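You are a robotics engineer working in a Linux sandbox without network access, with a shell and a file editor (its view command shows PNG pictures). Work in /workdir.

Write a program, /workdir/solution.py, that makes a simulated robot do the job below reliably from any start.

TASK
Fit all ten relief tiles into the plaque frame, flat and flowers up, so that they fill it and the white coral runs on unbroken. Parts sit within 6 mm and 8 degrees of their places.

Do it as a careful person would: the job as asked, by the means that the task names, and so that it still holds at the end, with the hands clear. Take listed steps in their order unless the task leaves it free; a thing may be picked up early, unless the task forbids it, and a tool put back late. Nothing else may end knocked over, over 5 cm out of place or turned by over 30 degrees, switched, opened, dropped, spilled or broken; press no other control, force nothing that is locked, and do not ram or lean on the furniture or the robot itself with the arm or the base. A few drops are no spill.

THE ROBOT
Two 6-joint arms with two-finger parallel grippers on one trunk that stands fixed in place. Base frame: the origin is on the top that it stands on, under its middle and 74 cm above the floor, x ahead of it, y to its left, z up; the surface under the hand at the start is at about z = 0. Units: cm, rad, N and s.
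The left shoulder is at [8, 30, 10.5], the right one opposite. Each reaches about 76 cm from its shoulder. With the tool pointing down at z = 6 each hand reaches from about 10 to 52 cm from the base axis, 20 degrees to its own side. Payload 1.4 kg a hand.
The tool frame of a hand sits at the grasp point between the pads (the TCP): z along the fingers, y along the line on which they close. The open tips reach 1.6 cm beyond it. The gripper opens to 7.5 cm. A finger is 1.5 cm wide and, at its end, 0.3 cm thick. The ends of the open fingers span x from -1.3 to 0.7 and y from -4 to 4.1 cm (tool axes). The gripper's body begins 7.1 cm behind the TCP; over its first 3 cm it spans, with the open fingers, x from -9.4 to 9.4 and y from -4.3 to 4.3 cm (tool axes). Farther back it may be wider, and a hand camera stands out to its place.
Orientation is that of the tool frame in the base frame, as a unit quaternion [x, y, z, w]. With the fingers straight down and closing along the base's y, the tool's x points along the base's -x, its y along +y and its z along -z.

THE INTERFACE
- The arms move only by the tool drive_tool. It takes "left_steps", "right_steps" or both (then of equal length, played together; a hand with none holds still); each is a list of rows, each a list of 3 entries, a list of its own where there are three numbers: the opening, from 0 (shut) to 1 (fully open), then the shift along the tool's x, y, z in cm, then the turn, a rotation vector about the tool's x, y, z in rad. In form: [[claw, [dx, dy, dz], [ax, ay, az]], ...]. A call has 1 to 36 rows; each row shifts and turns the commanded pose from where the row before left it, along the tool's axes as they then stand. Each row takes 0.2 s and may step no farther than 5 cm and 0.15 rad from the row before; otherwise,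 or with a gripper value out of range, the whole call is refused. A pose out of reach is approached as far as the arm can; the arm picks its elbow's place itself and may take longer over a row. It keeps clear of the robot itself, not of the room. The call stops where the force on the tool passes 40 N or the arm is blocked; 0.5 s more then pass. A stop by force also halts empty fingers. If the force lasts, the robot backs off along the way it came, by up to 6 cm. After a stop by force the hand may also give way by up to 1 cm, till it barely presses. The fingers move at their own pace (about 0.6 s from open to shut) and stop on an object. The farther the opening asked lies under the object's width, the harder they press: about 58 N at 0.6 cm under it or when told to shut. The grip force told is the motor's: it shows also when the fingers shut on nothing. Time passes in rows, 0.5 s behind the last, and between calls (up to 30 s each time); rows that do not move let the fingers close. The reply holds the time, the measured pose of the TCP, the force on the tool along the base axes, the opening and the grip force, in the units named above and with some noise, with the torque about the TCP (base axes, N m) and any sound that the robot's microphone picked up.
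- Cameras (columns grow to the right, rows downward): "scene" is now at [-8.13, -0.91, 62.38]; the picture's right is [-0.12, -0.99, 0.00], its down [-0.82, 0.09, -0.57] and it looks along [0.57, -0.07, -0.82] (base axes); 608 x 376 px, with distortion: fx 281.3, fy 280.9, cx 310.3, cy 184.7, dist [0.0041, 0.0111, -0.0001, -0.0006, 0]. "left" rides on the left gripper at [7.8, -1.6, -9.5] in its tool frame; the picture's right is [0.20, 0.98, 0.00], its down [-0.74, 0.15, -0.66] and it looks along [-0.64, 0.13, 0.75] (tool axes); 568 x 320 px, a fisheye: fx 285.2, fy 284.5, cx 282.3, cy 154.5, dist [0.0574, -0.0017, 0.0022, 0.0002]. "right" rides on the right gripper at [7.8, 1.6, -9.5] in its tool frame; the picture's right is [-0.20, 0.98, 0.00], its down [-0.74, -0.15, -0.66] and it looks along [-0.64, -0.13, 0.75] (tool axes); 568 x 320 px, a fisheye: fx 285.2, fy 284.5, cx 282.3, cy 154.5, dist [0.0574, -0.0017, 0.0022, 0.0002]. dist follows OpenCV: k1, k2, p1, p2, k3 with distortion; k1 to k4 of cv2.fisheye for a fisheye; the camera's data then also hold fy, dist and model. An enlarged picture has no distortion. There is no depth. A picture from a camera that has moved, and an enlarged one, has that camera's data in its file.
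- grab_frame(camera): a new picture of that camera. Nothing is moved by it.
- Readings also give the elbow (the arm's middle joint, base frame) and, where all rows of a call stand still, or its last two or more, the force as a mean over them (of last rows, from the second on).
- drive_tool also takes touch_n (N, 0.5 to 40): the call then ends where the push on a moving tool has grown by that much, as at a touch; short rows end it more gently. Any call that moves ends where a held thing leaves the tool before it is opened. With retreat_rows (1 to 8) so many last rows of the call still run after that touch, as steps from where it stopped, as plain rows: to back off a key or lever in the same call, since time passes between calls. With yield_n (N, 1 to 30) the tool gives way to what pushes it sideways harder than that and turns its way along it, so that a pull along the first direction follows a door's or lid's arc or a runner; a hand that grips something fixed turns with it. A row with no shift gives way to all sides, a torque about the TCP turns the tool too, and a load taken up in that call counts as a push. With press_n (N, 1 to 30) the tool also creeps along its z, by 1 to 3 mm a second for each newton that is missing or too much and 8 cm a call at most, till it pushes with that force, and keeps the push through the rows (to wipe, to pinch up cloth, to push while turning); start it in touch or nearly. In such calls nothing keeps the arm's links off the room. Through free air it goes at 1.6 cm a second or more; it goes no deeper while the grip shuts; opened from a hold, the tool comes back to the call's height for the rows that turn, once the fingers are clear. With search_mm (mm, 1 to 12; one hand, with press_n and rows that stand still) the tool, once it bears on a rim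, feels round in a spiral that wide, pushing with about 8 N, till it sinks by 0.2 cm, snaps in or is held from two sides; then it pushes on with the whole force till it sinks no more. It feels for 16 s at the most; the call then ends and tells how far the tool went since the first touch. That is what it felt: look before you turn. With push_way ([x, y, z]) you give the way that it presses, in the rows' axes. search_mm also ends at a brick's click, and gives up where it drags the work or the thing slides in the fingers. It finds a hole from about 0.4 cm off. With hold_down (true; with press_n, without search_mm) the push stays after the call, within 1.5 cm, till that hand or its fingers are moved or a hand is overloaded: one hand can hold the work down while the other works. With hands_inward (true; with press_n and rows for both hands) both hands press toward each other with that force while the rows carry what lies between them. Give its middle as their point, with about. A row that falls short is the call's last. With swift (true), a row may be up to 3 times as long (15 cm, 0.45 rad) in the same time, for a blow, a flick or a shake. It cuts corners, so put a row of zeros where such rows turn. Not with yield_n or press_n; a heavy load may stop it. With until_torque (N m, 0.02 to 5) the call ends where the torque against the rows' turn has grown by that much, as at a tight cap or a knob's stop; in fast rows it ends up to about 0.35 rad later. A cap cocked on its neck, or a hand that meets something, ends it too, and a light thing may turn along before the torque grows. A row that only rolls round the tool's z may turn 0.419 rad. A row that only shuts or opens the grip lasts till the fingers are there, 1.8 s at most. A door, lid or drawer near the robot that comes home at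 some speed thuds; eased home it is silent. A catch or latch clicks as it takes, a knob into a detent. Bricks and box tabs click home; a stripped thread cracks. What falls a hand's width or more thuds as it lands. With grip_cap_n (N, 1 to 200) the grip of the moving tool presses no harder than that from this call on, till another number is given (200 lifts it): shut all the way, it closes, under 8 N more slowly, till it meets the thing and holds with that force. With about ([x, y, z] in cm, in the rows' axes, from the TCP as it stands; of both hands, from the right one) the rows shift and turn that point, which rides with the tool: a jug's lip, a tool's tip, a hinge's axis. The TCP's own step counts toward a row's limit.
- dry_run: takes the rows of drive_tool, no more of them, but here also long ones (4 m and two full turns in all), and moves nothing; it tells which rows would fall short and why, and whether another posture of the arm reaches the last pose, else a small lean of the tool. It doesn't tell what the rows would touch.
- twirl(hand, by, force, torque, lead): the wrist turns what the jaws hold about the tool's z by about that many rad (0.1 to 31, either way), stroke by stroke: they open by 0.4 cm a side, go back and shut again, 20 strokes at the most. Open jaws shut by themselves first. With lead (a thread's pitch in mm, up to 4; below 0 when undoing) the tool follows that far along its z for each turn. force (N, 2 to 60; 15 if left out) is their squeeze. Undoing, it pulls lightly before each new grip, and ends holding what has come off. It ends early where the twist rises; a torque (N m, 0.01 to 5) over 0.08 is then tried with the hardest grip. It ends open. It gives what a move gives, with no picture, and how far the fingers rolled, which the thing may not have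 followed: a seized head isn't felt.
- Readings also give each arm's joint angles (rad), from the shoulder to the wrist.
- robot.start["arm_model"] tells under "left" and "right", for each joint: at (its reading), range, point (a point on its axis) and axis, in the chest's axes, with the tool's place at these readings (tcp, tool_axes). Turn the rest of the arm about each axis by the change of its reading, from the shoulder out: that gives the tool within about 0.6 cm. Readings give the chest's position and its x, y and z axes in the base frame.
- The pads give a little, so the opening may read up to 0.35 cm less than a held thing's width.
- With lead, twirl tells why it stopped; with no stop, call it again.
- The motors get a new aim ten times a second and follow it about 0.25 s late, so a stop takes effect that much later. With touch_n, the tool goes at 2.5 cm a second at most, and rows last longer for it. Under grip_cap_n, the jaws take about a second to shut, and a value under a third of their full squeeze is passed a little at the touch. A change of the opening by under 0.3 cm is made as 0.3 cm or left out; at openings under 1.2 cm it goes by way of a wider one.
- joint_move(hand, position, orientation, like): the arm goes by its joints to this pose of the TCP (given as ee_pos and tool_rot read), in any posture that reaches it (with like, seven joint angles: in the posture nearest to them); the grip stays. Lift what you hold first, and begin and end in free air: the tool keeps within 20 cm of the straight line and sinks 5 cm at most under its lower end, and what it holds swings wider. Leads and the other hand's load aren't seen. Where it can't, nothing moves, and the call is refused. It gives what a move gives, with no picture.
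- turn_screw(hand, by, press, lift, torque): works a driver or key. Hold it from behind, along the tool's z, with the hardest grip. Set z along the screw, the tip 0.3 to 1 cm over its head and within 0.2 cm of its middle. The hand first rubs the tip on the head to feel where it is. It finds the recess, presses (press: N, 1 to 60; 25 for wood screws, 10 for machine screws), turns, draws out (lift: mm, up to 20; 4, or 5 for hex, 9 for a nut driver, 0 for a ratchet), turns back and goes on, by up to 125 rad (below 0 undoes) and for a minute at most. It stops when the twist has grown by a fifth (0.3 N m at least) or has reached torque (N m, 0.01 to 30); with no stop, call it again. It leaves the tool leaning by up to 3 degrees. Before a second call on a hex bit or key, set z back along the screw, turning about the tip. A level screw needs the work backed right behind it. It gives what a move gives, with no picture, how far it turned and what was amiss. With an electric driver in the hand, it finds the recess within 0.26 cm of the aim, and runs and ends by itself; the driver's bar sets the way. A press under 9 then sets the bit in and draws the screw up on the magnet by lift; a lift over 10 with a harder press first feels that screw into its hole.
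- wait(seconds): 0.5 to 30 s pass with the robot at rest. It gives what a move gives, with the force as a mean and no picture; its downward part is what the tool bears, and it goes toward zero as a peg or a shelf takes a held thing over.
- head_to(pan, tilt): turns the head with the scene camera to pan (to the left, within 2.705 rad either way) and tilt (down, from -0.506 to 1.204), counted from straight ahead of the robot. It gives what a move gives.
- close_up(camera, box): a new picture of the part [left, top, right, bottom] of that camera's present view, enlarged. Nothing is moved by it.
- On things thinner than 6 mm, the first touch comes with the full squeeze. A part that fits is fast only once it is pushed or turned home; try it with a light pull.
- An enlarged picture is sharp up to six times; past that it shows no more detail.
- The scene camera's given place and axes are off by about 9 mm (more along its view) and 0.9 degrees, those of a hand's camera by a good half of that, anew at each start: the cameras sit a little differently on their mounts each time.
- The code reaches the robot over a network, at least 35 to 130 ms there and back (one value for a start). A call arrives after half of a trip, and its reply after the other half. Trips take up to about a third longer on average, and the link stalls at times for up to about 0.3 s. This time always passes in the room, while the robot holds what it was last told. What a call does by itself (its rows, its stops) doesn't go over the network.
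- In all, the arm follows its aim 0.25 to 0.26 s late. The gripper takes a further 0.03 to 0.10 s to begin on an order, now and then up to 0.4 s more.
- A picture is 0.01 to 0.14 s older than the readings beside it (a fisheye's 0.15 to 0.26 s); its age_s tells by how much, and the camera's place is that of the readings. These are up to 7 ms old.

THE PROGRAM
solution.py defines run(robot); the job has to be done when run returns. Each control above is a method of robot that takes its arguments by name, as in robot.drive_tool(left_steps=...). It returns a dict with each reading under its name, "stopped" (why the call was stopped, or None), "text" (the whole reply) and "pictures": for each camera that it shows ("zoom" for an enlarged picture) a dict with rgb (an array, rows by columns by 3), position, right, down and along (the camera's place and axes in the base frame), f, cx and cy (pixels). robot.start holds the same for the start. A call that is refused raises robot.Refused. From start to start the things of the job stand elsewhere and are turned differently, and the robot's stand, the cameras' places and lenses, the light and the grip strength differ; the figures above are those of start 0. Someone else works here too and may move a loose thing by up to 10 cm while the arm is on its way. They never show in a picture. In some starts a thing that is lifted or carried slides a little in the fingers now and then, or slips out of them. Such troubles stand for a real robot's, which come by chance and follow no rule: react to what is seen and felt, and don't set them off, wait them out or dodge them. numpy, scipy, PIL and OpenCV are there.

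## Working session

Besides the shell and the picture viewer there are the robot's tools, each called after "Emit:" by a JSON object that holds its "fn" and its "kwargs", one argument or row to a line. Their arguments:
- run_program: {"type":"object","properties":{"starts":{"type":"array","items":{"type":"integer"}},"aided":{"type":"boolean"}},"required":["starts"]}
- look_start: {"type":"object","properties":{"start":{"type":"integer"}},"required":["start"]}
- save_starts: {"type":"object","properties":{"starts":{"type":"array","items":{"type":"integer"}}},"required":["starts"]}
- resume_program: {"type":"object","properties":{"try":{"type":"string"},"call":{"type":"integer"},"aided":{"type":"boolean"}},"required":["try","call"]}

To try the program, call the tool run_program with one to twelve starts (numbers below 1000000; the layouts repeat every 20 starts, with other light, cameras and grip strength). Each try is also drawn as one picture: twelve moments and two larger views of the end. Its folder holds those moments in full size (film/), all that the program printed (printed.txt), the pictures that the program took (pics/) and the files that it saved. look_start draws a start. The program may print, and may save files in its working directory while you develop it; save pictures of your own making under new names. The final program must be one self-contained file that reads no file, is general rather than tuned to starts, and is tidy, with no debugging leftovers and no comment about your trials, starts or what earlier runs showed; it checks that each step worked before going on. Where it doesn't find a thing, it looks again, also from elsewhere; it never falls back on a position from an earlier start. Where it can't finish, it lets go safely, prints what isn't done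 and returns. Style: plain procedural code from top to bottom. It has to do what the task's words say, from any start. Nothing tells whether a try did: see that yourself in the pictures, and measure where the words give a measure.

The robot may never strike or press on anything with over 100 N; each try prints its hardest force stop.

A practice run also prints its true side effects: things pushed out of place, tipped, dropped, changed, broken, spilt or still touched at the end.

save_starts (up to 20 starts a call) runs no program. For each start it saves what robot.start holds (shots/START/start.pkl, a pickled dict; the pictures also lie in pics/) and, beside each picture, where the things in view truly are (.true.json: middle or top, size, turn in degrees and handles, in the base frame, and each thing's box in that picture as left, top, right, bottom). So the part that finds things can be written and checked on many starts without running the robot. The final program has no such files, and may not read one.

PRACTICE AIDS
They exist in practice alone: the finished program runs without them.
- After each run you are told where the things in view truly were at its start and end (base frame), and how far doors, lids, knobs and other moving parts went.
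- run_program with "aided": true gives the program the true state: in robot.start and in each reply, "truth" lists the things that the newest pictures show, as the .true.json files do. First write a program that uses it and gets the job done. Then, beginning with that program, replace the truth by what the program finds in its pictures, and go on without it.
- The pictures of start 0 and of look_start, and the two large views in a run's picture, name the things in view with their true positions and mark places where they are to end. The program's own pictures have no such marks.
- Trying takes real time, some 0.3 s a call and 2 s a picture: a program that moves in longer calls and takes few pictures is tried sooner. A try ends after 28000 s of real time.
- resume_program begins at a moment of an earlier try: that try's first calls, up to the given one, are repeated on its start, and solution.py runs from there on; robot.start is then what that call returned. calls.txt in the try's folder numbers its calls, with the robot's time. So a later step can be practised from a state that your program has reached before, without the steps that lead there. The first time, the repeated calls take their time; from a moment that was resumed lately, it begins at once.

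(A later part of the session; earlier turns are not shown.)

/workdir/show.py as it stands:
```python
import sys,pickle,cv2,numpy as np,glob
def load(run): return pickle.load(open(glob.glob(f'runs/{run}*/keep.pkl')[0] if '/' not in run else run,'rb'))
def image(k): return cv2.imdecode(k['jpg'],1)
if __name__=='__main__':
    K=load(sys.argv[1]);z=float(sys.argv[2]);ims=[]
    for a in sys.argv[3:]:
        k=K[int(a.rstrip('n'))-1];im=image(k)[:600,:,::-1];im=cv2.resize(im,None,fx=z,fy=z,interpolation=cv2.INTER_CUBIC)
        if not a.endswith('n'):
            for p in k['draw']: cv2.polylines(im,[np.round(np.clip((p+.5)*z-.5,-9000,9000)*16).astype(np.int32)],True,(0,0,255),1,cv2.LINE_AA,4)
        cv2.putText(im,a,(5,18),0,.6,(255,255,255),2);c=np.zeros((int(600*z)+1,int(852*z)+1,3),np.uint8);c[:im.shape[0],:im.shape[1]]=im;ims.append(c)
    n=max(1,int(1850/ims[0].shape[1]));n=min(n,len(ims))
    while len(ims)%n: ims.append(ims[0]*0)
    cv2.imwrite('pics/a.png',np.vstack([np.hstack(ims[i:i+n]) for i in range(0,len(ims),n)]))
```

```bash
cd /workdir && sed -n 120,370p runs/020_start39/log.txt | cut -c1-210
```

```text
 237.7 c141     steer 1 err [ 0.09 -0.16 -0.13  0.   -0.05  0.31] trail [-0.05  0.29 -0.2   0.5   0.28 -0.11]
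 237.7 c143   held 7 p53 share 0.79/1 moved [ 0.01  0.   -0.01 -0.01  0.08 -0.05] gap 2.7 24.7 F [-0.5, 0.0, -0.3]
 237.7 c143   plaque p53 left 0.75/1 [34.15  6.17  2.91] [-2.39 -0.56 -0.47] 1:0.87
 237.7 c143     lie 7 off [ 0.17  0.04 -0.19] z 3.22..3.32 entry [ 0.45  0.13 -0.1 ] clear 0.12 of 0.21
 242.3 c147     steer 4 err [ 0.06 -0.02  0.06  0.05 -0.08  0.09] trail [-0.09  0.21  0.02  0.39  0.38  0.06]
 242.3 c149   held 7 p54 share 0.78/1 moved [-0.   -0.    0.   -0.05 -0.03 -0.06] gap 2.7 24.4 F [2.6, -1.7, -1.7]
 242.3 c149   plaque p54 left 0.79/1 [34.1   6.31  2.93] [-2.36 -0.51 -0.33] 1:0.81
 242.3 c149     lie 7 off [ 0.48  0.12 -0.26] z 1.24..1.25 entry [ 0.45  0.13 -0.1 ] clear 0.20 of 0.21
 245.6 c150     press 0.08
 245.6 c152   held 7 p55 share 0.79/1 moved [ 0.01  0.    0.01  0.49  0.36 -0.02] gap 2.7 24.5 F [-0.4, 1.0, 0.2]
 245.6 c152   plaque p55 left 0.79/1 [34.12  6.28  2.93] [-2.35 -0.48 -0.35] 1:0.82
 245.6 c152     lie 7 off [ 0.43  0.09 -0.23] z 0.51..0.58 entry [ 0.45  0.13 -0.1 ] clear 0.17 of 0.21
 248.8 c153     press 0.15000000000000002
 248.8 c155   held 7 p56 share 0.79/1 moved [-0.    0.   -0.02 -0.72 -0.26 -0.21] gap 2.7 24.6 F [1.7, -0.7, 4.2]
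 248.8 c155   plaque p56 left 0.76/1 [34.27  6.37  2.91] [-2.39 -0.36 -0.1 ] 1:0.74
 248.8 c155     lie 7 off [ 0.44 -0.   -0.17] z 0.16..0.27 entry [ 0.45  0.13 -0.1 ] clear 0.08 of 0.21
 250.3 c156     press 0
 250.3 c158   held 7 p57 share 0.79/1 moved [ 0.    0.   -0.    0.03  0.25 -0.08] gap 2.7 24.9 F [-2.7, -1.7, 4.4]
 250.3 c158   plaque p57 left 0.78/1 [34.23  6.46  2.85] [-2.1  -0.48 -0.22] 1:0.80
 250.3 c158     lie 7 off [0.35 0.03 0.5 ] z 0.21..0.34 entry [ 0.45  0.13 -0.1 ] clear 0.08 of 0.21
 251.7 c159     press 0
 251.7 c161   held 7 p58 share 0.79/1 moved [-0.    0.   -0.   -0.08 -0.27 -0.04] gap 2.7 25.4 F [-3.5, -1.1, 4.0]
 251.7 c161   plaque p58 left 0.78/1 [34.24  6.51  2.85] [-1.84 -0.5  -0.14] 1:0.83
 251.7 c161     lie 7 off [0.28 0.01 0.01] z 0.19..0.34 entry [ 0.45  0.13 -0.1 ] clear 0.09 of 0.21
 253.2 c162     press 0
 253.2 c164   held 7 p59 share 0.79/1 moved [-0.    0.    0.   -0.03 -0.12 -0.02] gap 2.7 25.1 F [-2.6, -1.3, 5.1]
 253.2 c164   plaque p59 left 0.79/1 [34.23  6.53  2.84] [-1.82 -0.41 -0.13] 1:0.82
 253.2 c164     lie 7 off [0.27 0.01 0.02] z 0.18..0.33 entry [ 0.45  0.13 -0.1 ] clear 0.09 of 0.21
 257.2 c168   plaque p60 left 0.83/1 [34.23  6.38  3.03] [-1.72 -0.63 -0.22] 1:0.66 7:0.81
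 257.2 c168     lie 7 off [0.25 0.05 0.27] z -0.02..0.01 entry [ 0.45  0.13 -0.1 ] clear 0.11 of 0.21
 257.2 c168     lie 7 off [0.25 0.05 0.27] z -0.02..0.02 entry [ 0.45  0.13 -0.1 ] clear 0.11 of 0.21
 257.2 c168   home left 7 p60 share 0.82/1 True
 257.2 c168     lie 7 off [0.25 0.05 0.27] z -0.02..0.01 entry [ 0.45  0.13 -0.1 ] clear 0.11 of 0.21
 257.2 c168   judge left 7 p60 share 0.82/1 OK
 257.2 c168 SEATED 7 1:[ 0.05  0.02 -0.1 ] 7:[0.33 0.05 0.22]
 259.1 c169 choose 5 ['left', 'right'] 0 cost 0.22 right lean -5 q [ 0.77  0.09  2.13  1.   -0.07  0.78] None tile [ 24.39 -16.88   1.3    0.81  38.89]
 277.2 c174     refit 5 p61 -0.14 [-1.08  2.22 -2.33 -0.24 -3.54 -0.31]
 277.2 c174   identify p61 [ 24.39 -16.88] 0.70 5 [ 22.97 -15.38   1.32  10.77  40.34]
 277.2 c174   sight 5 p61 share 0.73/182 [ 22.97 -15.38   1.32  10.77  40.34] in tips [-3.17  1.52  7.73] F [-0.6, -0.1, -0.5] 90
 277.2 c174 choose 5 ['right'] 0 cost 0.37 right lean -5 q [ 0.76 -0.08  2.27  0.88  0.06  0.82] None tile [ 22.97 -15.38   1.32  10.77  40.34]
 282.1 c175     steer 1 err [-0.03  0.12 -0.09  0.72 -0.07  0.08] trail [-0.09  0.2  -0.11  0.64  0.06  0.46]
 282.1 c177     refit 5 p62 0.79 [ 0.29  0.18  0.17 -4.19  0.94  0.19]
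 282.1 c177   sight 5 p62 share 0.79/6 [ 23.26 -15.2    1.5    6.54  40.79] in tips [-0.96 -0.27  3.34] F [0.5, 1.4, 0.8] 90
 283.6 c178     steer 1 err [-0.   -0.23  0.18 -0.97 -0.3  -0.48] trail [-0.09 -0.03  0.07 -0.32 -0.21 -0.03]
 283.6 c180     refit 5 p63 0.82 [-0.08 -0.06  0.02  0.63  0.1   0.24]
 283.6 c180   sight 5 p63 share 0.82/6 [ 23.19 -15.26   1.51   7.17  41.  ] in tips [-0.47  0.06  3.22] F [-0.9, -1.5, -0.6] 90
 285.4 c181     steer 1 err [ 0.04  0.11 -0.2   0.15 -0.04 -0.07] trail [-0.05  0.08 -0.14 -0.17 -0.25 -0.1 ]
 285.4 c183     refit 5 p64 0.88 [ 0.08 -0.06  0.07 -1.83 -0.09 -0.1 ]
 291.1 c187   held 5 p65 share 0.72/1 moved [-0.1   0.06  0.11 -0.96  1.74 -0.17] gap 2.69 24.1 F [0.1, -0.4, -1.0]
 291.1 c187 seat 5 right [ 0.91  0.76  1.16  1.25  0.07 -1.61]
 297.4 c190   held 5 p66 share 0.76/1 moved [-0.01 -0.01  0.05 -0.14  2.09 -0.48] gap 2.69 24.4 F [-2.5, -3.0, -2.1]
 297.4 c190   plaque p66 right 0.77/2 [35.79  6.79  2.37] [ 0.29 -0.83  2.56] 1:0.67 7:0.79
 297.4 c190     lie 5 off [ 1.37  1.   -2.2 ] z 4.66..5.20 entry [0.45 0.2  0.18] clear 0.39 of 0.26
 299.2 c191     steer 1 err [ 0.16 -0.04 -0.21 -0.34 -0.46  0.16] trail [-0.09  0.24 -0.12 -0.24 -0.08 -0.08]
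 299.2 c193   held 5 p67 share 0.76/1 moved [ 0.06 -0.01 -0.09  1.28  1.05  0.16] gap 2.69 23.8 F [1.2, -0.3, -0.1]
 299.2 c193   plaque p67 right 0.72/1 [35.8   6.8   2.39] [ 0.36 -0.85  2.62] 1:0.64 7:0.80
 299.2 c193     lie 5 off [ 0.37 -0.05 -0.15] z 3.14..3.36 entry [0.45 0.22 0.17] clear 0.02 of 0.29
 303.8 c197     steer 4 err [ 0.03 -0.05  0.07  0.26 -0.12 -0.18] trail [-0.16  0.16  0.02  0.11 -0.02  0.4 ]
 303.8 c199   held 5 p68 share 0.77/1 moved [ 0.04  0.   -0.05  0.35  1.29 -0.21] gap 2.69 24.5 F [-1.9, -3.8, -2.1]
 303.8 c199   plaque p68 right 0.71/3 [35.77  6.8   2.44] [ 0.32 -0.62  2.66] 1:0.59 7:0.79
 303.8 c199     lie 5 off [0.38 0.14 0.53] z 1.18..1.32 entry [0.45 0.23 0.1 ] clear 0.18 of 0.30
 307.2 c200     press 0.08
 307.2 c202   held 5 p69 share 0.77/1 moved [ 0.01 -0.   -0.01  0.26  0.92 -0.12] gap 2.69 23.8 F [-1.3, -2.4, -2.4]
 307.2 c202   plaque p69 right 0.72/1 [35.77  6.8   2.5 ] [ 0.36 -0.74  2.71] 1:0.68 7:0.79
 307.2 c202     lie 5 off [0.46 0.17 0.72] z 0.26..0.41 entry [0.45 0.22 0.  ] clear 0.19 of 0.30
 308.6 c203     press 0
 308.6 c205   held 5 p70 share 0.76/1 moved [ 0.01 -0.   -0.03 -0.02 -0.07  0.02] gap 2.69 24.7 F [1.4, -1.5, 0.9]
 308.6 c205   plaque p70 right 0.68/1 [35.7   6.85  2.49] [ 0.14 -0.65  2.61] 1:0.61 7:0.77
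 308.6 c205     lie 5 off [ 0.16  0.03 -0.02] z 0.21..0.26 entry [0.45 0.22 0.01] clear 0.10 of 0.30
 310.1 c206     press 0
 310.1 c208   held 5 p71 share 0.75/1 moved [-0.   -0.02 -0.04 -0.7  -1.71  0.18] gap 2.69 24.1 F [-0.2, -3.3, 0.7]
 310.1 c208   plaque p71 right 0.69/1 [35.68  6.84  2.48] [ 0.33 -0.56  2.65] 1:0.62 7:0.79
 310.1 c208     lie 5 off [ 0.01  0.03 -0.25] z -0.10..0.23 entry [0.35 0.22 0.  ] clear 0.09 of 0.30
 311.5 c209     press 0
 311.5 c211   held 5 p72 share 0.74/1 moved [-0.03  0.01  0.02 -0.22 -1.19  0.08] gap 2.69 23.8 F [-2.4, -3.3, -2.0]
 311.5 c211   plaque p72 right 0.70/1 [35.74  6.86  2.45] [ 0.27 -0.82  2.62] 1:0.62 7:0.75
 311.5 c211     lie 5 off [-0.02  0.04 -0.3 ] z -0.17..0.02 entry [0.29 0.22 0.  ] clear 0.10 of 0.30
 314.7 c215   plaque p73 right 0.77/1 [35.83  6.81  2.47] [ 0.39 -0.82  2.58] 1:0.61 7:0.80 5:0.67
 314.7 c215     lie 5 off [ 0.02  0.11 -0.96] z -0.73..0.01 entry [0.3  0.22 0.  ] clear 0.06 of 0.30
 314.7 c215     lie 5 off [-0.06  0.04 -0.96] z -0.55..0.19 entry [0.3  0.22 0.  ] clear 0.03 of 0.30
 314.7 c215   home right 5 p73 share 0.79/1 False
 314.7 c215   judge right 5 p73 share 0.79/1 NO
 314.7 c215 PRINT Tile 5: the tile does not lie flat in its place.
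 316.5 c216 choose 5 ['left', 'right'] 0 cost 0.05 left lean 0 q [-0.57  0.22  1.95  0.87  0.    0.95] None tile [ 29.54   9.96   2.13   5.68 -88.44]
 337.6 c222     refit 5 p74 0.16 [ 0.2   0.74 -1.57  4.02 -2.47 -0.12]
 337.6 c222   plaque p74 left 0.80/2 [33.87  4.98  3.13] [-2.37 -0.67 -0.42] 1:0.87 7:0.80
 337.6 c222   pickout p74 [29.54  9.96  2.13] 0.71 [ 27.52   8.69   3.3   10.43 -91.65]
 337.6 c222   sight 5 p74 share 0.71/68 [ 27.52   8.69   3.3   10.43 -91.65] in tips [1.86 0.25 6.77] F [1.4, -0.5, 0.2] 90
 337.6 c222 choose 5 ['left'] 0 cost 0.24 left lean 5 q [-0.58  0.17  1.98  0.88 -0.1   0.91] None tile [ 27.52   8.69   3.3   10.43 -91.65]
 337.6 c222   plaque p74 left 0.81/3 [33.88  4.94  3.11] [-2.22 -0.65 -0.43] 1:0.92 7:0.78
 337.6 c222     lie 5 off [-0.25 -0.12 -1.06] z -0.17..1.15 entry [0.25 0.22 0.  ] clear -0.12 of 0.30
 337.6 c222     lie 5 off [-0.28 -0.07 -1.06] z -0.37..0.95 entry [0.25 0.22 0.  ] clear -0.07 of 0.30
 337.6 c222   home left 5 p74 share 0.71/69 False
 337.6 c222   judge left 5 p74 share 0.71/69 NO
 352.7 c223     steer 1 err [ 0.1   0.04  0.01 -0.66  0.12 -0.14] trail [ 0.07  0.15 -0.16 -0.08 -0.08  0.1 ]
 352.7 c225     refit 5 p75 0.73 [-0.09  0.18 -0.03  1.1  -1.92 -0.88]
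 352.7 c225   sight 5 p75 share 0.73/6 [ 27.43   8.87   3.27   9.08 -92.8 ] in tips [-0.79  0.16  3.42] F [2.7, -1.6, 0.6] 90
 354.6 c226     steer 1 err [ 0.07  0.04 -0.17  0.76 -0.29 -0.19] trail [ 0.13  0.2  -0.33  0.68 -0.38 -0.09]
 354.6 c228     refit 5 p76 0.71 [-0.08  0.11 -0.01  0.37  0.52 -0.71]
 360.4 c232   held 5 p77 share 0.71/1 moved [ 0.08  0.26  0.06 -1.9   2.13  0.44] gap 2.74 24.3 F [0.7, -0.4, -2.7]
 360.4 c232 seat 5 left [-0.68  0.17  1.97  0.88  0.07  1.02]
 361.9 c235   held 5 p78 share 0.73/1 moved [ 0.01 -0.   -0.01  0.09  0.32  0.04] gap 2.74 24.9 F [0.8, 0.9, -0.2]
 361.9 c235   plaque p78 left 0.80/1 [33.85  4.96  2.97] [-2.09 -0.65 -0.2 ] 1:0.88 7:0.83
 361.9 c235     lie 5 off [ 0.27 -0.03 -0.75] z 5.60..5.72 entry [0.25 0.22 0.  ] clear -0.00 of 0.30
 363.5 c236     steer 1 err [-0.02  0.01 -0.04 -0.05  0.02  0.22] trail [ 0.09  0.07 -0.25  0.24 -0.35  0.7 ]
 363.5 c238   held 5 p79 share 0.72/1 moved [ 0.05  0.01 -0.12 -0.64  0.64 -0.14] gap 2.74 24.4 F [1.3, -0.6, 0.5]
 363.5 c238   plaque p79 left 0.83/1 [33.73  5.01  3.05] [-2.21 -0.37 -0.51] 1:0.88 7:0.78
 363.5 c238     lie 5 off [0.25 0.23 0.26] z 3.01..3.12 entry [0.25 0.22 0.  ] clear 0.28 of 0.30
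 364.9 c239     steer 1 err [ 0.   -0.01 -0.07  0.07  0.07 -0.46] trail [ 0.09  0.06 -0.32  0.3  -0.28  0.24]
 364.9 c241   held 5 p80 share 0.72/1 moved [-0.04 -0.01  0.12  0.83 -0.16  0.21] gap 2.74 24.0 F [0.7, -0.3, -0.6]
 364.9 c241   plaque p80 left 0.86/1 [33.69  5.07  3.05] [-2.28 -0.37 -0.45] 1:0.89 7:0.80
 364.9 c241     lie 5 off [0.25 0.31 0.06] z 1.22..1.36 entry [0.21 0.22 0.  ] clear 0.28 of 0.30
 368.2 c242     press 0.08
 368.2 c244   held 5 p81 share 0.72/1 moved [ 0.02 -0.03 -0.04  1.21  0.61 -0.14] gap 2.72 23.2 F [-0.1, 1.2, 12.8]
 368.2 c244   plaque p81 left 0.87/1 [33.61  5.03  2.93] [-2.15 -0.25 -0.56] 1:0.90 7:0.83
 368.2 c244     lie 5 off [ 0.19  0.29 -0.19] z 0.73..0.96 entry [0.21 0.22 0.  ] clear 0.24 of 0.30
 371.4 c245     press 0.15000000000000002
 371.4 c247   held 5 p82 share 0.72/1 moved [ 0.   -0.03 -0.02  1.11  0.44 -0.41] gap 2.7 25.7 F [-1.2, 2.4, 18.8]
 371.4 c247   plaque p82 left 0.86/1 [33.57  5.01  2.82] [-2.09 -0.13 -0.43] 1:0.88 7:0.83
 371.4 c247     lie 5 off [ 0.19  0.3  -0.1 ] z 0.72..0.92 entry [0.21 0.22 0.  ] clear 0.25 of 0.30
 374.7 c248     press 0.22000000000000003
 374.7 c250   held 5 p83 share 0.71/1 moved [-0.   -0.07 -0.2   3.22 -0.96 -1.1 ] gap 2.68 24.5 F [0.3, 1.5, 17.5]
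 374.7 c250   plaque p83 left 0.85/1 [33.56  4.97  2.85] [-2.16 -0.16 -0.38] 1:0.92 7:0.83
 374.7 c250     lie 5 off [0.24 0.19 0.16] z 0.60..1.08 entry [0.21 0.22 0.  ] clear 0.26 of 0.30
 379.9 c255     steer 4 err [ 0.01 -0.03 -0.02 -0.13  0.05  0.06] trail [ 0.    0.31 -0.14  0.45 -0.1  -0.1 ]
 379.9 c257   held 5 p84 share 0.71/1 moved [-0.    0.   -0.    0.04 -0.18 -0.13] gap 2.68 24.3 F [2.1, -1.4, 0.0]
 379.9 c257   plaque p84 left 0.84/1 [33.65  5.02  2.99] [-2.3  -0.29 -0.47] 1:0.88 7:0.78
 379.9 c257     lie 5 off [0.24 0.12 0.2 ] z 1.22..1.27 entry [0.19 0.22 0.  ] clear 0.19 of 0.30
 383.1 c258     press 0.08
 383.1 c260   held 5 p85 share 0.70/2 moved [ 0.04 -0.   -0.03  0.02  1.04 -0.16] gap 2.68 24.7 F [1.6, -1.8, 11.5]
 383.1 c260   plaque p85 left 0.83/1 [33.67  5.11  2.92] [-2.21 -0.2  -0.24] 1:0.84 7:0.80
 383.1 c260     lie 5 off [ 0.13  0.08 -0.13] z 0.94..1.02 entry [0.2  0.22 0.  ] clear 0.15 of 0.30
 386.4 c261     press 0.15000000000000002
 386.4 c263   held 5 p86 share 0.70/2 moved [ 0.03  0.01 -0.08 -0.37  0.38 -0.12] gap 2.68 24.6 F [0.8, -0.8, 18.1]
 386.4 c263   plaque p86 left 0.82/1 [33.65  5.08  2.87] [-2.17 -0.16 -0.32] 1:0.85 7:0.82
 386.4 c263     lie 5 off [0.14 0.02 0.03] z 0.98..1.10 entry [0.2  0.22 0.  ] clear 0.10 of 0.30
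 389.6 c264     press 0.22000000000000003
 389.6 c266   held 5 p87 share 0.71/2 moved [-0.07 -0.04  0.14  1.75 -0.42 -0.11] gap 2.68 24.5 F [1.2, -0.1, 18.5]
 389.6 c266   plaque p87 left 0.79/1 [33.69  5.15  2.81] [-2.07 -0.21 -0.16] 1:0.85 7:0.81
 389.6 c266     lie 5 off [ 0.12  0.09 -0.62] z 0.73..1.00 entry [0.2  0.22 0.  ] clear 0.12 of 0.30
 393.8 c270     steer 3 err [ 0.06  0.02 -0.06 -0.18  0.09  0.01] trail [-0.09  0.42 -0.09  0.46  0.19  0.04]
 393.8 c272   held 5 p88 share 0.69/3 moved [ 0.03  0.01 -0.07 -0.61 -0.12 -0.19] gap 2.68 24.9 F [2.4, -2.4, -0.9]
 393.8 c272   plaque p88 left 0.85/1 [33.58  4.99  3.01] [-2.29 -0.22 -0.48] 1:0.86 7:0.81
 393.8 c272     lie 5 off [0.11 0.22 0.58] z 1.21..1.38 entry [0.2  0.22 0.  ] clear 0.20 of 0.30
 397.1 c273     press 0.08
 397.1 c275   held 5 p89 share 0.71/1 moved [ 0.01  0.   -0.01 -0.02  0.46 -0.08] gap 2.68 24.3 F [-0.7, -0.1, 8.0]
 397.1 c275   plaque p89 left 0.83/1 [33.66  5.08  2.9 ] [-2.18 -0.23 -0.28] 1:0.87 7:0.83
 397.1 c275     lie 5 off [ 0.03 -0.09 -0.35] z 0.95..1.03 entry [0.21 0.22 0.  ] clear -0.03 of 0.30
 400.3 c278     steer 2 err [ 0.01 -0.06  0.04 -0.23 -0.12 -0.23] trail [-0.08  0.36 -0.19  0.9  -0.08  0.39]
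 400.3 c280   held 5 p90 share 0.71/2 moved [-0.03 -0.01  0.08  0.5  -0.33  0.12] gap 2.68 24.2 F [2.3, -0.5, -0.5]
 400.3 c280   plaque p90 left 0.84/1 [33.6   5.02  2.99] [-2.32 -0.2  -0.4 ] 1:0.85 7:0.80
 400.3 c280     lie 5 off [0.1  0.31 0.09] z 1.14..1.18 entry [0.21 0.22 0.  ] clear 0.15 of 0.30
 403.6 c281     press 0.15000000000000002
 403.6 c283   held 5 p91 share 0.71/1 moved [ 0.02  0.   -0.01 -0.05  0.98 -0.31] gap 2.68 24.6 F [0.4, -0.1, 10.6]
 403.6 c283   plaque p91 left 0.80/1 [33.61  5.04  2.84] [-2.27 -0.12 -0.4 ] 1:0.87 7:0.80
 403.6 c283     lie 5 off [0.05 0.08 0.33] z 0.88..0.97 entry [0.2  0.22 0.  ] clear 0.13 of 0.30
 406.8 c284     press 0.22000000000000003
 406.8 c286   held 5 p92 share 0.71/1 moved [ 0.01 -0.   -0.06  0.12  0.51 -0.11] gap 2.68 24.8 F [1.1, -1.2, 16.3]
 406.8 c286   plaque p92 left 0.80/1 [33.61  5.05  2.78] [-2.22 -0.1  -0.25] 1:0.87 7:0.80
 406.8 c286     lie 5 off [0.05 0.06 0.19] z 0.88..0.97 entry [0.19 0.22 0.  ] clear 0.12 of 0.30
 412.0 c291     steer 4 err [ 0.    0.05  0.07 -0.04 -0.16 -0.17] trail [ 0.02  0.28 -0.16  0.31  0.01  0.19]
 412.0 c293   held 5 p93 share 0.72/1 moved [ 0.    0.01 -0.02 -0.23 -0.24 -0.12] gap 2.68 24.4 F [0.2, -0.2, -1.0]
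 412.0 c293   plaque p93 left 0.85/1 [33.7   5.09  2.94] [-2.35 -0.28 -0.19] 1:0.87 7:0.78
 412.0 c293     lie 5 off [0.29 0.12 0.23] z 1.13..1.21 entry [0.19 0.22 0.  ] clear 0.18 of 0.30
 415.2 c294     press 0.08
 415.2 c296   held 5 p94 share 0.71/1 moved [ 0.01  0.01 -0.03 -0.51  0.06  0.03] gap 2.68 24.6 F [-1.3, -0.2, 10.3]
 415.2 c296   plaque p94 left 0.85/1 [33.68  5.09  2.85] [-2.28 -0.17 -0.21] 1:0.89 7:0.79
 415.2 c296     lie 5 off [0.1  0.19 0.04] z 0.95..1.03 entry [0.19 0.22 0.  ] clear 0.24 of 0.30
 418.5 c297     press 0.15000000000000002
 418.5 c299   held 5 p95 share 0.71/2 moved [-0.01  0.02 -0.21 -0.69  0.63  0.24] gap 2.66 24.6 F [-1.0, 0.9, 13.2]
 418.5 c299   plaque p95 left 0.85/1 [33.6   5.03  2.83] [-2.18 -0.27 -0.37] 1:0.87 7:0.78
 418.5 c299     lie 5 off [ 0.09  0.2  -0.14] z 0.91..1.03 entry [0.19 0.22 0.  ] clear 0.21 of 0.30
 421.7 c300     press 0.22000000000000003
 421.7 c302   held 5 p96 share 0.71/1 moved [-0.05 -0.01  0.01  0.17  0.04  0.29] gap 2.66 24.2 F [-0.4, 1.7, 16.3]
 421.7 c302   plaque p96 left 0.85/1 [33.58  4.99  2.81] [-2.19 -0.13 -0.39] 1:0.87 7:0.79
 421.7 c302     lie 5 off [ 0.07  0.26 -0.48] z 0.85..0.89 entry [0.19 0.22 0.  ] clear 0.14 of 0.30
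 425.9 c306     steer 3 err [-0.   -0.04  0.11  0.23  0.14 -0.28] trail [ 0.08  0.34 -0.13  0.38 -0.1   0.22]
 425.9 c308   held 5 p97 share 0.72/1 moved [ 0.   -0.   -0.    0.05  0.11  0.02] gap 2.66 24.3 F [1.2, -2.8, -0.9]
 425.9 c308   plaque p97 left 0.84/1 [33.73  5.12  2.98] [-2.33 -0.38 -0.21] 1:0.87 7:0.76
 425.9 c308     lie 5 off [0.28 0.09 0.06] z 1.08..1.11 entry [0.19 0.22 0.  ] clear 0.16 of 0.30
 429.2 c309     press 0.08
 429.2 c311   held 5 p98 share 0.71/1 moved [-0.    0.   -0.01 -0.15 -0.27 -0.07] gap 2.66 24.0 F [0.3, -0.9, 8.8]
 429.2 c311   plaque p98 left 0.84/1 [33.68  5.1   2.9 ] [-2.16 -0.36 -0.3 ] 1:0.91 7:0.77
 429.2 c311     lie 5 off [0.12 0.26 0.24] z 0.87..0.90 entry [0.19 0.22 0.  ] clear 0.21 of 0.30
 432.4 c312     press 0.15000000000000002
 432.4 c314   held 5 p99 share 0.71/1 moved [ 0.02  0.01 -0.06 -0.41  0.08 -0.22] gap 2.66 24.6 F [-0.2, 1.0, 15.8]
 432.4 c314   plaque p99 left 0.86/1 [33.56  5.01  2.78] [-2.05 -0.21 -0.48] 1:0.90 7:0.81
 432.4 c314     lie 5 off [0.12 0.23 0.26] z 0.90..0.96 entry [0.19 0.22 0.  ] clear 0.22 of 0.30
 435.6 c315     press 0.22000000000000003
 435.6 c317   held 5 p100 share 0.71/1 moved [-0.03 -0.01  0.07  0.52 -0.14  0.07] gap 2.66 24.2 F [0.6, 0.0, 17.3]
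 435.6 c317   plaque p100 left 0.85/1 [33.54  4.98  2.81] [-2.15 -0.22 -0.42] 1:0.94 7:0.77
 435.6 c317     lie 5 off [ 0.12  0.3  -0.29] z 0.86..0.87 entry [0.19 0.22 0.  ] clear 0.17 of 0.30
 439.0 c320     steer 2 err [-0.01 -0.03 -0.06 -0.08 -0.11 -0.2 ] trail [-0.02  0.4  -0.21  0.45  0.12  0.14]
 439.0 c322   held 5 p101 share 0.72/1 moved [-0.   -0.    0.01  0.12  0.13  0.07] gap 2.66 23.9 F [-2.8, 2.3, -1.2]
 439.0 c322   plaque p101 left 0.84/1 [33.65  5.1   2.95] [-2.1  -0.08 -0.24] 1:0.86 7:0.80
 439.0 c322     lie 5 off [ 0.28  0.13 -0.06] z 1.24..1.26 entry [0.19 0.22 0.  ] clear 0.21 of 0.30
 442.3 c323     press 0.08
 442.3 c325   held 5 p102 share 0.70/1 moved [ 0.01  0.   -0.02 -0.17 -0.04 -0.07] gap 2.66 24.6 F [-0.3, -0.5, 8.7]
 442.3 c325   plaque p102 left 0.82/1 [33.66  5.12  2.87] [-2.14 -0.2  -0.35] 1:0.90 7:0.79
 442.3 c325     lie 5 off [0.12 0.   0.01] z 0.84..0.89 entry [0.21 0.22 0.  ] clear 0.08 of 0.30
 445.5 c326     press 0.15000000000000002
 445.5 c328   held 5 p103 share 0.71/1 moved [ 0.01  0.01 -0.03 -0.27 -0.1  -0.14] gap 2.66 24.0 F [-1.0, 0.8, 16.6]
 445.5 c328   plaque p103 left 0.83/1 [33.59  5.02  2.83] [-2.09 -0.25 -0.45] 1:0.88 7:0.79
 445.5 c328     lie 5 off [0.16 0.01 0.  ] z 0.86..0.98 entry [0.21 0.22 0.  ] clear 0.09 of 0.30
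 448.8 c329     press 0.22000000000000003
 448.8 c331   held 5 p104 share 0.71/1 moved [-0.01 -0.01  0.03  0.31 -0.08  0.1 ] gap 2.66 24.0 F [-0.4, 1.2, 17.8]
 448.8 c331   plaque p104 left 0.83/1 [33.59  5.03  2.8 ] [-2.   -0.17 -0.41] 1:0.89 7:0.79
 448.8 c331     lie 5 off [ 0.14  0.03 -0.27] z 0.82..0.87 entry [0.22 0.22 0.  ] clear 0.09 of 0.30
 453.0 c335     steer 3 err [-0.06 -0.01 -0.02  0.08 -0.09 -0.57] trail [-0.01  0.48 -0.06  0.58  0.09 -0.09]
 453.0 c337   held 5 p105 share 0.72/1 moved [-0.   -0.    0.01  0.13  0.06  0.06] gap 2.66 24.1 F [-1.6, 0.7, -1.0]
 453.0 c337   plaque p105 left 0.86/1 [33.68  5.07  2.95] [-2.35 -0.3  -0.28] 1:0.88 7:0.81
 453.0 c337     lie 5 off [0.27 0.2  0.37] z 1.23..1.26 entry [0.22 0.22 0.  ] clear 0.25 of 0.30
 456.2 c338     press 0.08
 456.2 c340   held 5 p106 share 0.70/1 moved [ 0.    0.   -0.01 -0.14 -0.02 -0.05] gap 2.66 24.5 F [-1.7, 2.0, 10.4]
 456.2 c340   plaque p106 left 0.83/1 [33.63  5.07  2.84] [-2.1  -0.28 -0.32] 1:0.87 7:0.80
 456.2 c340     lie 5 off [0.09 0.03 0.03] z 0.85..0.89 entry [0.21 0.22 0.  ] clear 0.11 of 0.30
 459.5 c341     press 0.15000000000000002
 459.5 c343   held 5 p107 share 0.71/1 moved [ 0.01  0.01 -0.03 -0.15 -0.07 -0.08] gap 2.66 24.4 F [0.7, 0.6, 17.4]
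 459.5 c343   plaque p107 left 0.83/1 [33.6   5.04  2.79] [-2.05 -0.23 -0.4 ] 1:0.91 7:0.78
 459.5 c343     lie 5 off [ 0.08  0.03 -0.03] z 0.87..0.91 entry [0.22 0.22 0.  ] clear 0.10 of 0.30
 462.7 c344     press 0.22000000000000003
 470.1 c348   STOP left stopped in row 11 (left hand): the force on the tool changed by as much as was asked; the  [ 0.16 -0.4   1.28 -0.01 -0.01 -0.  ] [-0.59  0.16  2.03  0.81 -0.07  0.9 ]
 471.1 c349   STOP left stopped in row 2 (left hand): the force on the tool changed by as much as was asked; the c [ 0.17 -0.4   3.99 -0.   -0.01 -0.  ] [-0.59  0.21  2.1   0.71 -0.07  0.9 ]
 473.9 c351 SETDOWN
 473.9 c351 PRINT Tile 5: the tile does not go in.
 475.3 c352 choose 5 ['left', 'right'] 0 cost 0.07 left lean 0 q [-0.82  0.21  1.89  0.92 -0.11 -0.62] None tile [ 27.68   8.63   3.38   9.3  -92.98]
 480.1 c355     refit 5 p108 0.36 [ 1.16 -1.12 -2.94  4.11 -5.1   4.17]
 480.1 c355   plaque p108 left 0.77/2 [34.81  6.12  2.75] [-2.11 -0.3  -0.59] 1:0.76 7:0.73
 480.1 c355   pickout p108 [27.68  8.63  3.38] 0.77 [ 28.68   9.45   2.44   9.06 -89.21]
 480.1 c355   sight 5 p108 share 0.77/68 [ 28.68   9.45   2.44   9.06 -89.21] in tips [1.62 1.36 8.55] F [0.0, 0.8, -0.9] 90
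 480.1 c355 choose 5 ['left'] 0 cost 0.24 left lean 0 q [-0.85  0.21  1.95  0.83  0.04 -0.53] None tile [ 28.68   9.45   2.44   9.06 -89.21]
 480.1 c355   plaque p108 left 0.77/3 [34.81  6.13  2.75] [-2.21 -0.38 -0.63] 1:0.76 7:0.73
 480.1 c355     lie 5 off [0.18 0.09 1.44] z -0.67..0.28 entry [0.39 0.22 0.  ] clear 0.04 of 0.30
 480.1 c355     lie 5 off [0.14 0.07 1.44] z -0.56..0.39 entry [0.39 0.22 0.  ] clear 0.02 of 0.30
 480.1 c355   home left 5 p108 share 0.77/69 False
 480.1 c355   judge left 5 p108 share 0.77/69 NO
 495.2 c356     steer 1 err [-0.02 -0.01 -0.13 -0.09 -0.52  0.65] trail [ 0.05  0.3  -0.16  0.44 -0.17  0.58]
 495.2 c358     refit 5 p109 0.83 [-0.1   0.1   0.16  1.05  3.13 -0.06]
 495.2 c358   sight 5 p109 share 0.83/6 [ 28.58   9.56   2.6    5.96 -89.02] in tips [-0.36 -0.07  3.31] F [0.9, -0.2, 0.8] 90
 501.0 c363     steer 5 err [ 0.12 -0.19  0.08 -0.41 -0.39 -0.08] trail [ 0.9  -0.44 -0.91 -1.02 -1.57 -0.21]
 501.0 c365     refit 5 p110 0.81 [-0.11  0.34 -0.49  1.07  1.1   0.26]
 503.2 c367   STOP left stopped in row 2 (left hand): the force on the tool passed its limit at 46 N (the readings [-0.97  0.03  2.1  -0.    0.02 -0.01] [-0.82  0.29  1.91  0.84  0.02 -0.55]
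 503.2 c367 PRINT Tile 5: stopped in row 2 (left hand): the force on the tool passed its limit at 46 N (the readings are from after the stop); the commanded pose is now the measured one.
 505.2 c368 choose 5 ['left', 'right'] 0 cost 0.21 left lean 0 q [-0.65  0.27  1.88  0.91 -0.    0.5 ] None tile [ 28.47   9.9    2.11   4.41 -88.7 ]
 509.1 c371     refit 5 p111 0.35 [-1.23 -0.16  2.44  3.34  3.4   0.93]
 509.1 c371   plaque p111 left 0.86/2 [33.89  5.58  2.97] [-2.31 -0.24 -0.21] 1:0.85 7:0.86
 509.1 c371   pickout p111 [28.47  9.9   2.11] 0.78 [ 27.69   9.08   3.01  10.09 -91.25]
 509.1 c371   sight 5 p111 share 0.78/68 [ 27.69   9.08   3.01  10.09 -91.25] in tips [ 0.03 -0.92  6.35] F [-2.8, 1.8, -1.1] 90
 509.1 c371 choose 5 ['left'] 0 cost 0.41 left lean 0 q [-0.61  0.24  1.9   0.9  -0.14  0.42] None tile [ 27.69   9.08   3.01  10.09 -91.25]
 509.1 c371   plaque p111 left 0.86/3 [33.9   5.56  2.96] [-2.27 -0.27 -0.18] 1:0.85 7:0.86
 509.1 c371     lie 5 off [-0.05  0.03 -1.16] z -0.48..0.89 entry [0.28 0.22 0.  ] clear 0.02 of 0.30
```

```bash
cd /workdir && cat crop.py | head -30; ls runs/020_start39 | head; python3 crop.py 020_start39 100,100,752,752 3 61 63 73 74 96 108
```

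```text
import sys,cv2,numpy as np
from show import load,image
K=load(sys.argv[1]);x0,y0,x1,y1=map(int,sys.argv[2].split(','));n=int(sys.argv[3]);ims=[];z=1850/n/(x1-x0)
for a in sys.argv[4:]:
    k=K[int(a.rstrip('n'))-1];M=np.array([[z,0,-x0*z],[0,z,-y0*z]]);im=cv2.warpAffine(image(k)[...,::-1],M,(int(z*(x1-x0)),int(z*(y1-y0))),flags=cv2.INTER_CUBIC)
    if not a.endswith('n'):
        for p in k['draw'][-1:]: cv2.polylines(im,[np.round(np.clip((p-(x0,y0))*z,-9000,9000)*16).astype(np.int32)],True,(0,0,255),1,cv2.LINE_AA,4)
    cv2.putText(im,a,(5,18),0,.6,(255,255,255),2);ims.append(im)
while len(ims)%n: ims.append(ims[0]*0)
cv2.imwrite('pics/a.png',np.vstack([np.hstack(ims[i:i+n]) for i in range(0,len(ims),n)]))
calls.txt
film
film.png
keep.pkl
log.txt
pics
printed.txt
solution.py
```

View /workdir/pics/a.png

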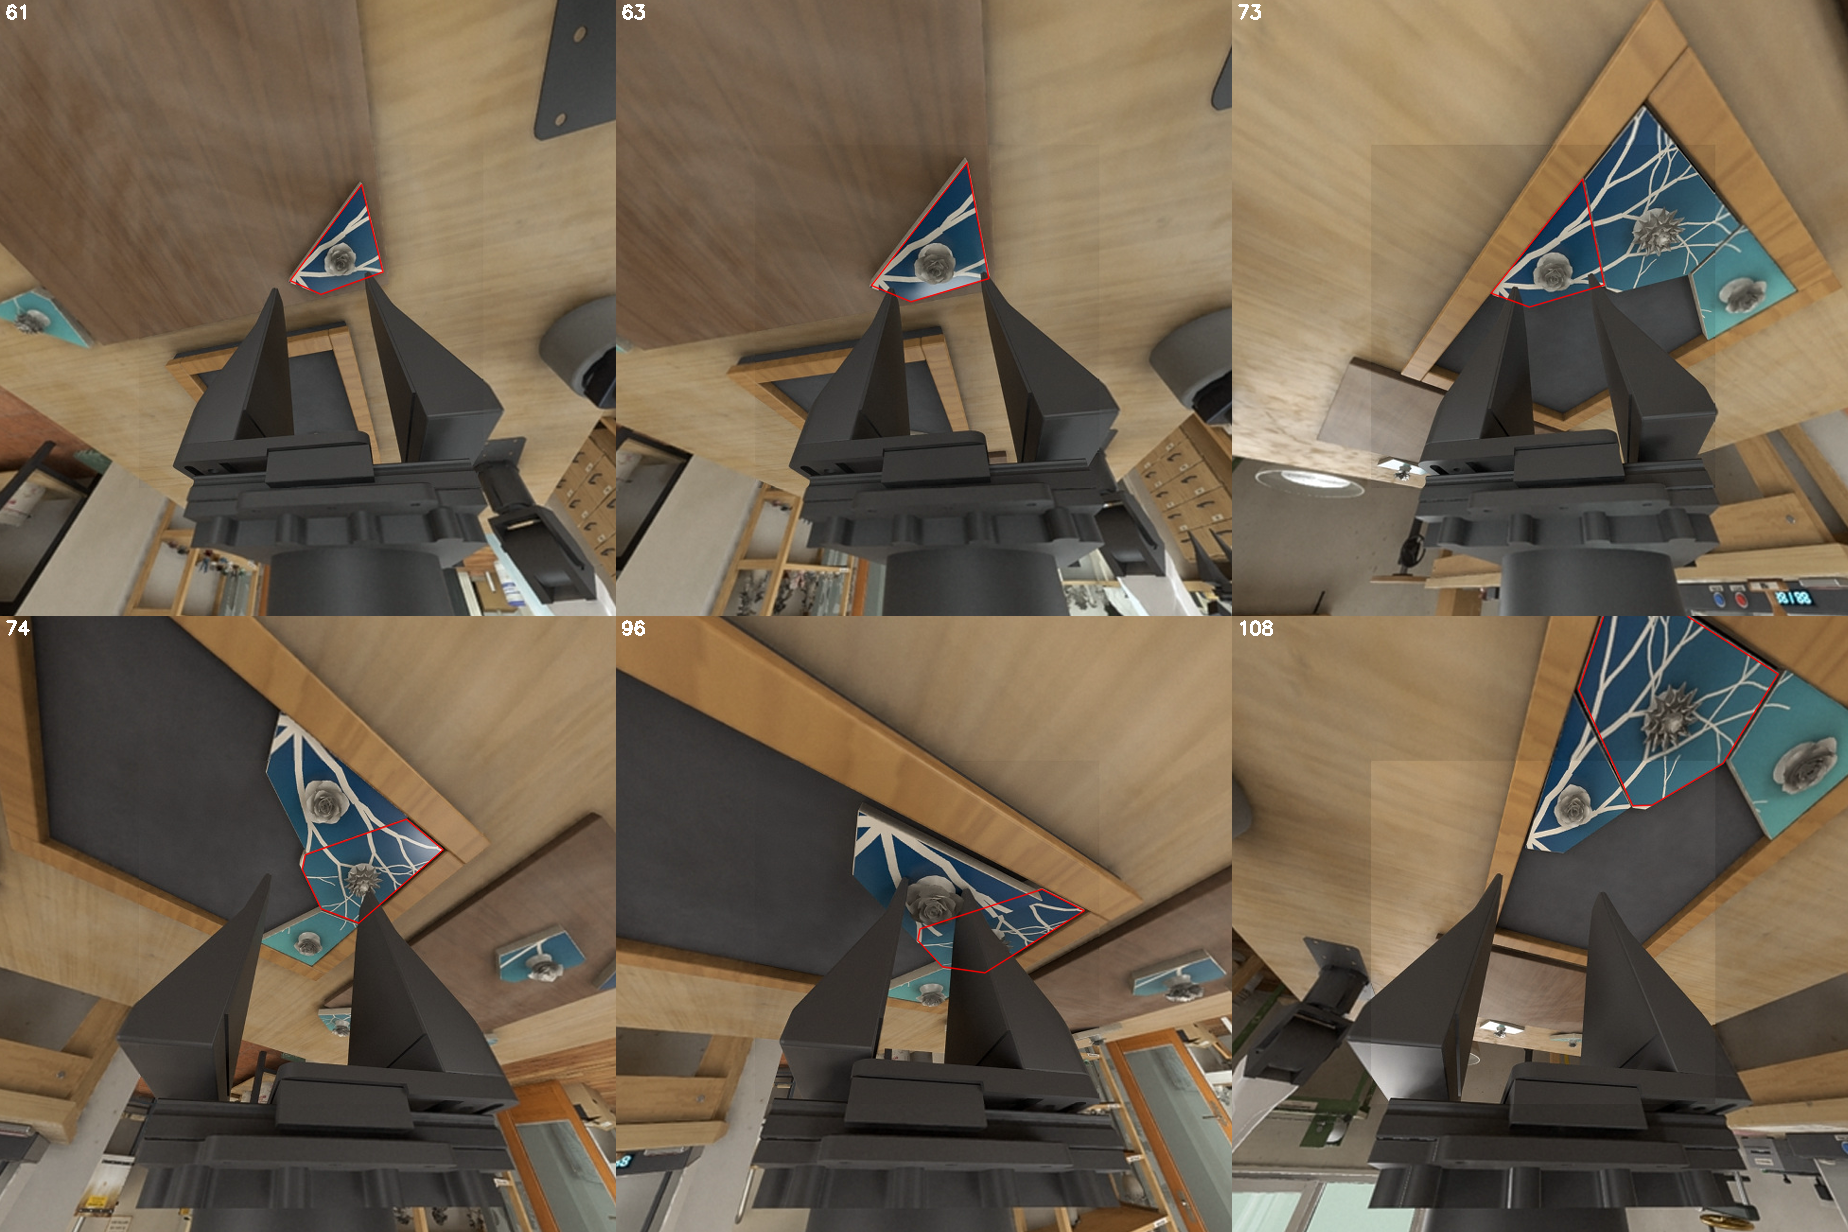

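```bash
cd /workdir && cat off.py dbg.py | head -90; python3 crop.py 020_start39 370,240,550,440 3 61 62 63 64 65 73
```

```text
import main,pickle,sys,re,glob
from main import *
from show import load,image
np.set_printoptions(precision=2,suppress=True,linewidth=200)
def restore(k,keep=()):
    st=pickle.loads(k['state'])
    for n,v in st.items():
        if n not in keep: getattr(main,n).clear();getattr(main,n).update(v)
    return make_view(dict(k['pic'],rgb=image(k)))
def handview(k,h,keep=()):
    v=restore(k,keep);tool=v['pose']@inv(mount[h])
    if int(k.get('new',0)): tool=measured(h);v['pose']=tool@mount[h]
    return covered(v,[apply(tool,b) for b in hand_bodies(h,readings[h+'_finger_gap'])]),tool
def draw(v,items,z=1.5):
    im=np.ascontiguousarray(v['rgb'].astype(np.uint8))[:400];im=cv2.resize(im,None,fx=z,fy=z,interpolation=cv2.INTER_CUBIC)
    for p in items: cv2.polylines(im,[np.round(np.clip((project(v,p)+.5)*z-.5,-9000,9000)*16).astype(np.int32)],True,(255,0,0),1,cv2.LINE_AA,4)
    return im[...,::-1]
def events(run):
    for l in open(glob.glob(f'runs/{run}*/log.txt')[0]): yield l.split()[2:],l
from off import *
def pnp(k,v,t,j=0):
    Km=np.array([[v['f'],0,v['centre'][0]],[0,v['f'],v['centre'][1]],[0,0,1]])
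    _,r,p=cv2.solvePnP(SHAPES[t],k['draw'][j],Km,None,flags=cv2.SOLVEPNP_SQPNP);return v['pose']@pose(r.ravel(),p.ravel())
def dots(k,v,items,size=(900,600),box=None):
    """items: (where, edges)"""
    P=[project(v,apply(w,e[:,:3])) for w,e in items];A=np.concatenate(P);A=A[(A>0).all(1)&(A<np.array(v['hidden'].shape[::-1])).all(1)]
    lo,hi=(A.min(0)-6,A.max(0)+6) if box is None else (np.array(box[:2]),np.array(box[2:]));z=min(np.array(size)/(hi-lo))
    im=cv2.warpAffine(image(k)[...,::-1],np.array([[z,0,-lo[0]*z],[0,z,-lo[1]*z]]),size,flags=cv2.INTER_CUBIC)
    for (w,e),p in zip(items,P):
        q,n,s=find_edges(v,w,e,2);m=np.sum((q-p)*n,1)
        for a,b,c,d in zip(p,q,s,m):
            col=(0,0,0) if not c else (0,255,0) if abs(d)<.5 else (0,0,255)
            cv2.circle(im,tuple(np.round((a-lo)*z*16).astype(int).tolist()),20,col,-1,cv2.LINE_AA,4)
            if c: cv2.line(im,tuple(np.round((a-lo)*z*16).astype(int).tolist()),tuple(np.round((b-lo)*z*16).astype(int).tolist()),col,1,cv2.LINE_AA,4)
    cv2.putText(im,str(k['id']),(5,20),0,.7,(255,255,255),2)
    return im
def sheet(ims,n=2):
    while len(ims)%n: ims.append(ims[0]*0)
    cv2.imwrite('pics/a.png',np.vstack([np.hstack(ims[i:i+n]) for i in range(0,len(ims),n)]))
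```

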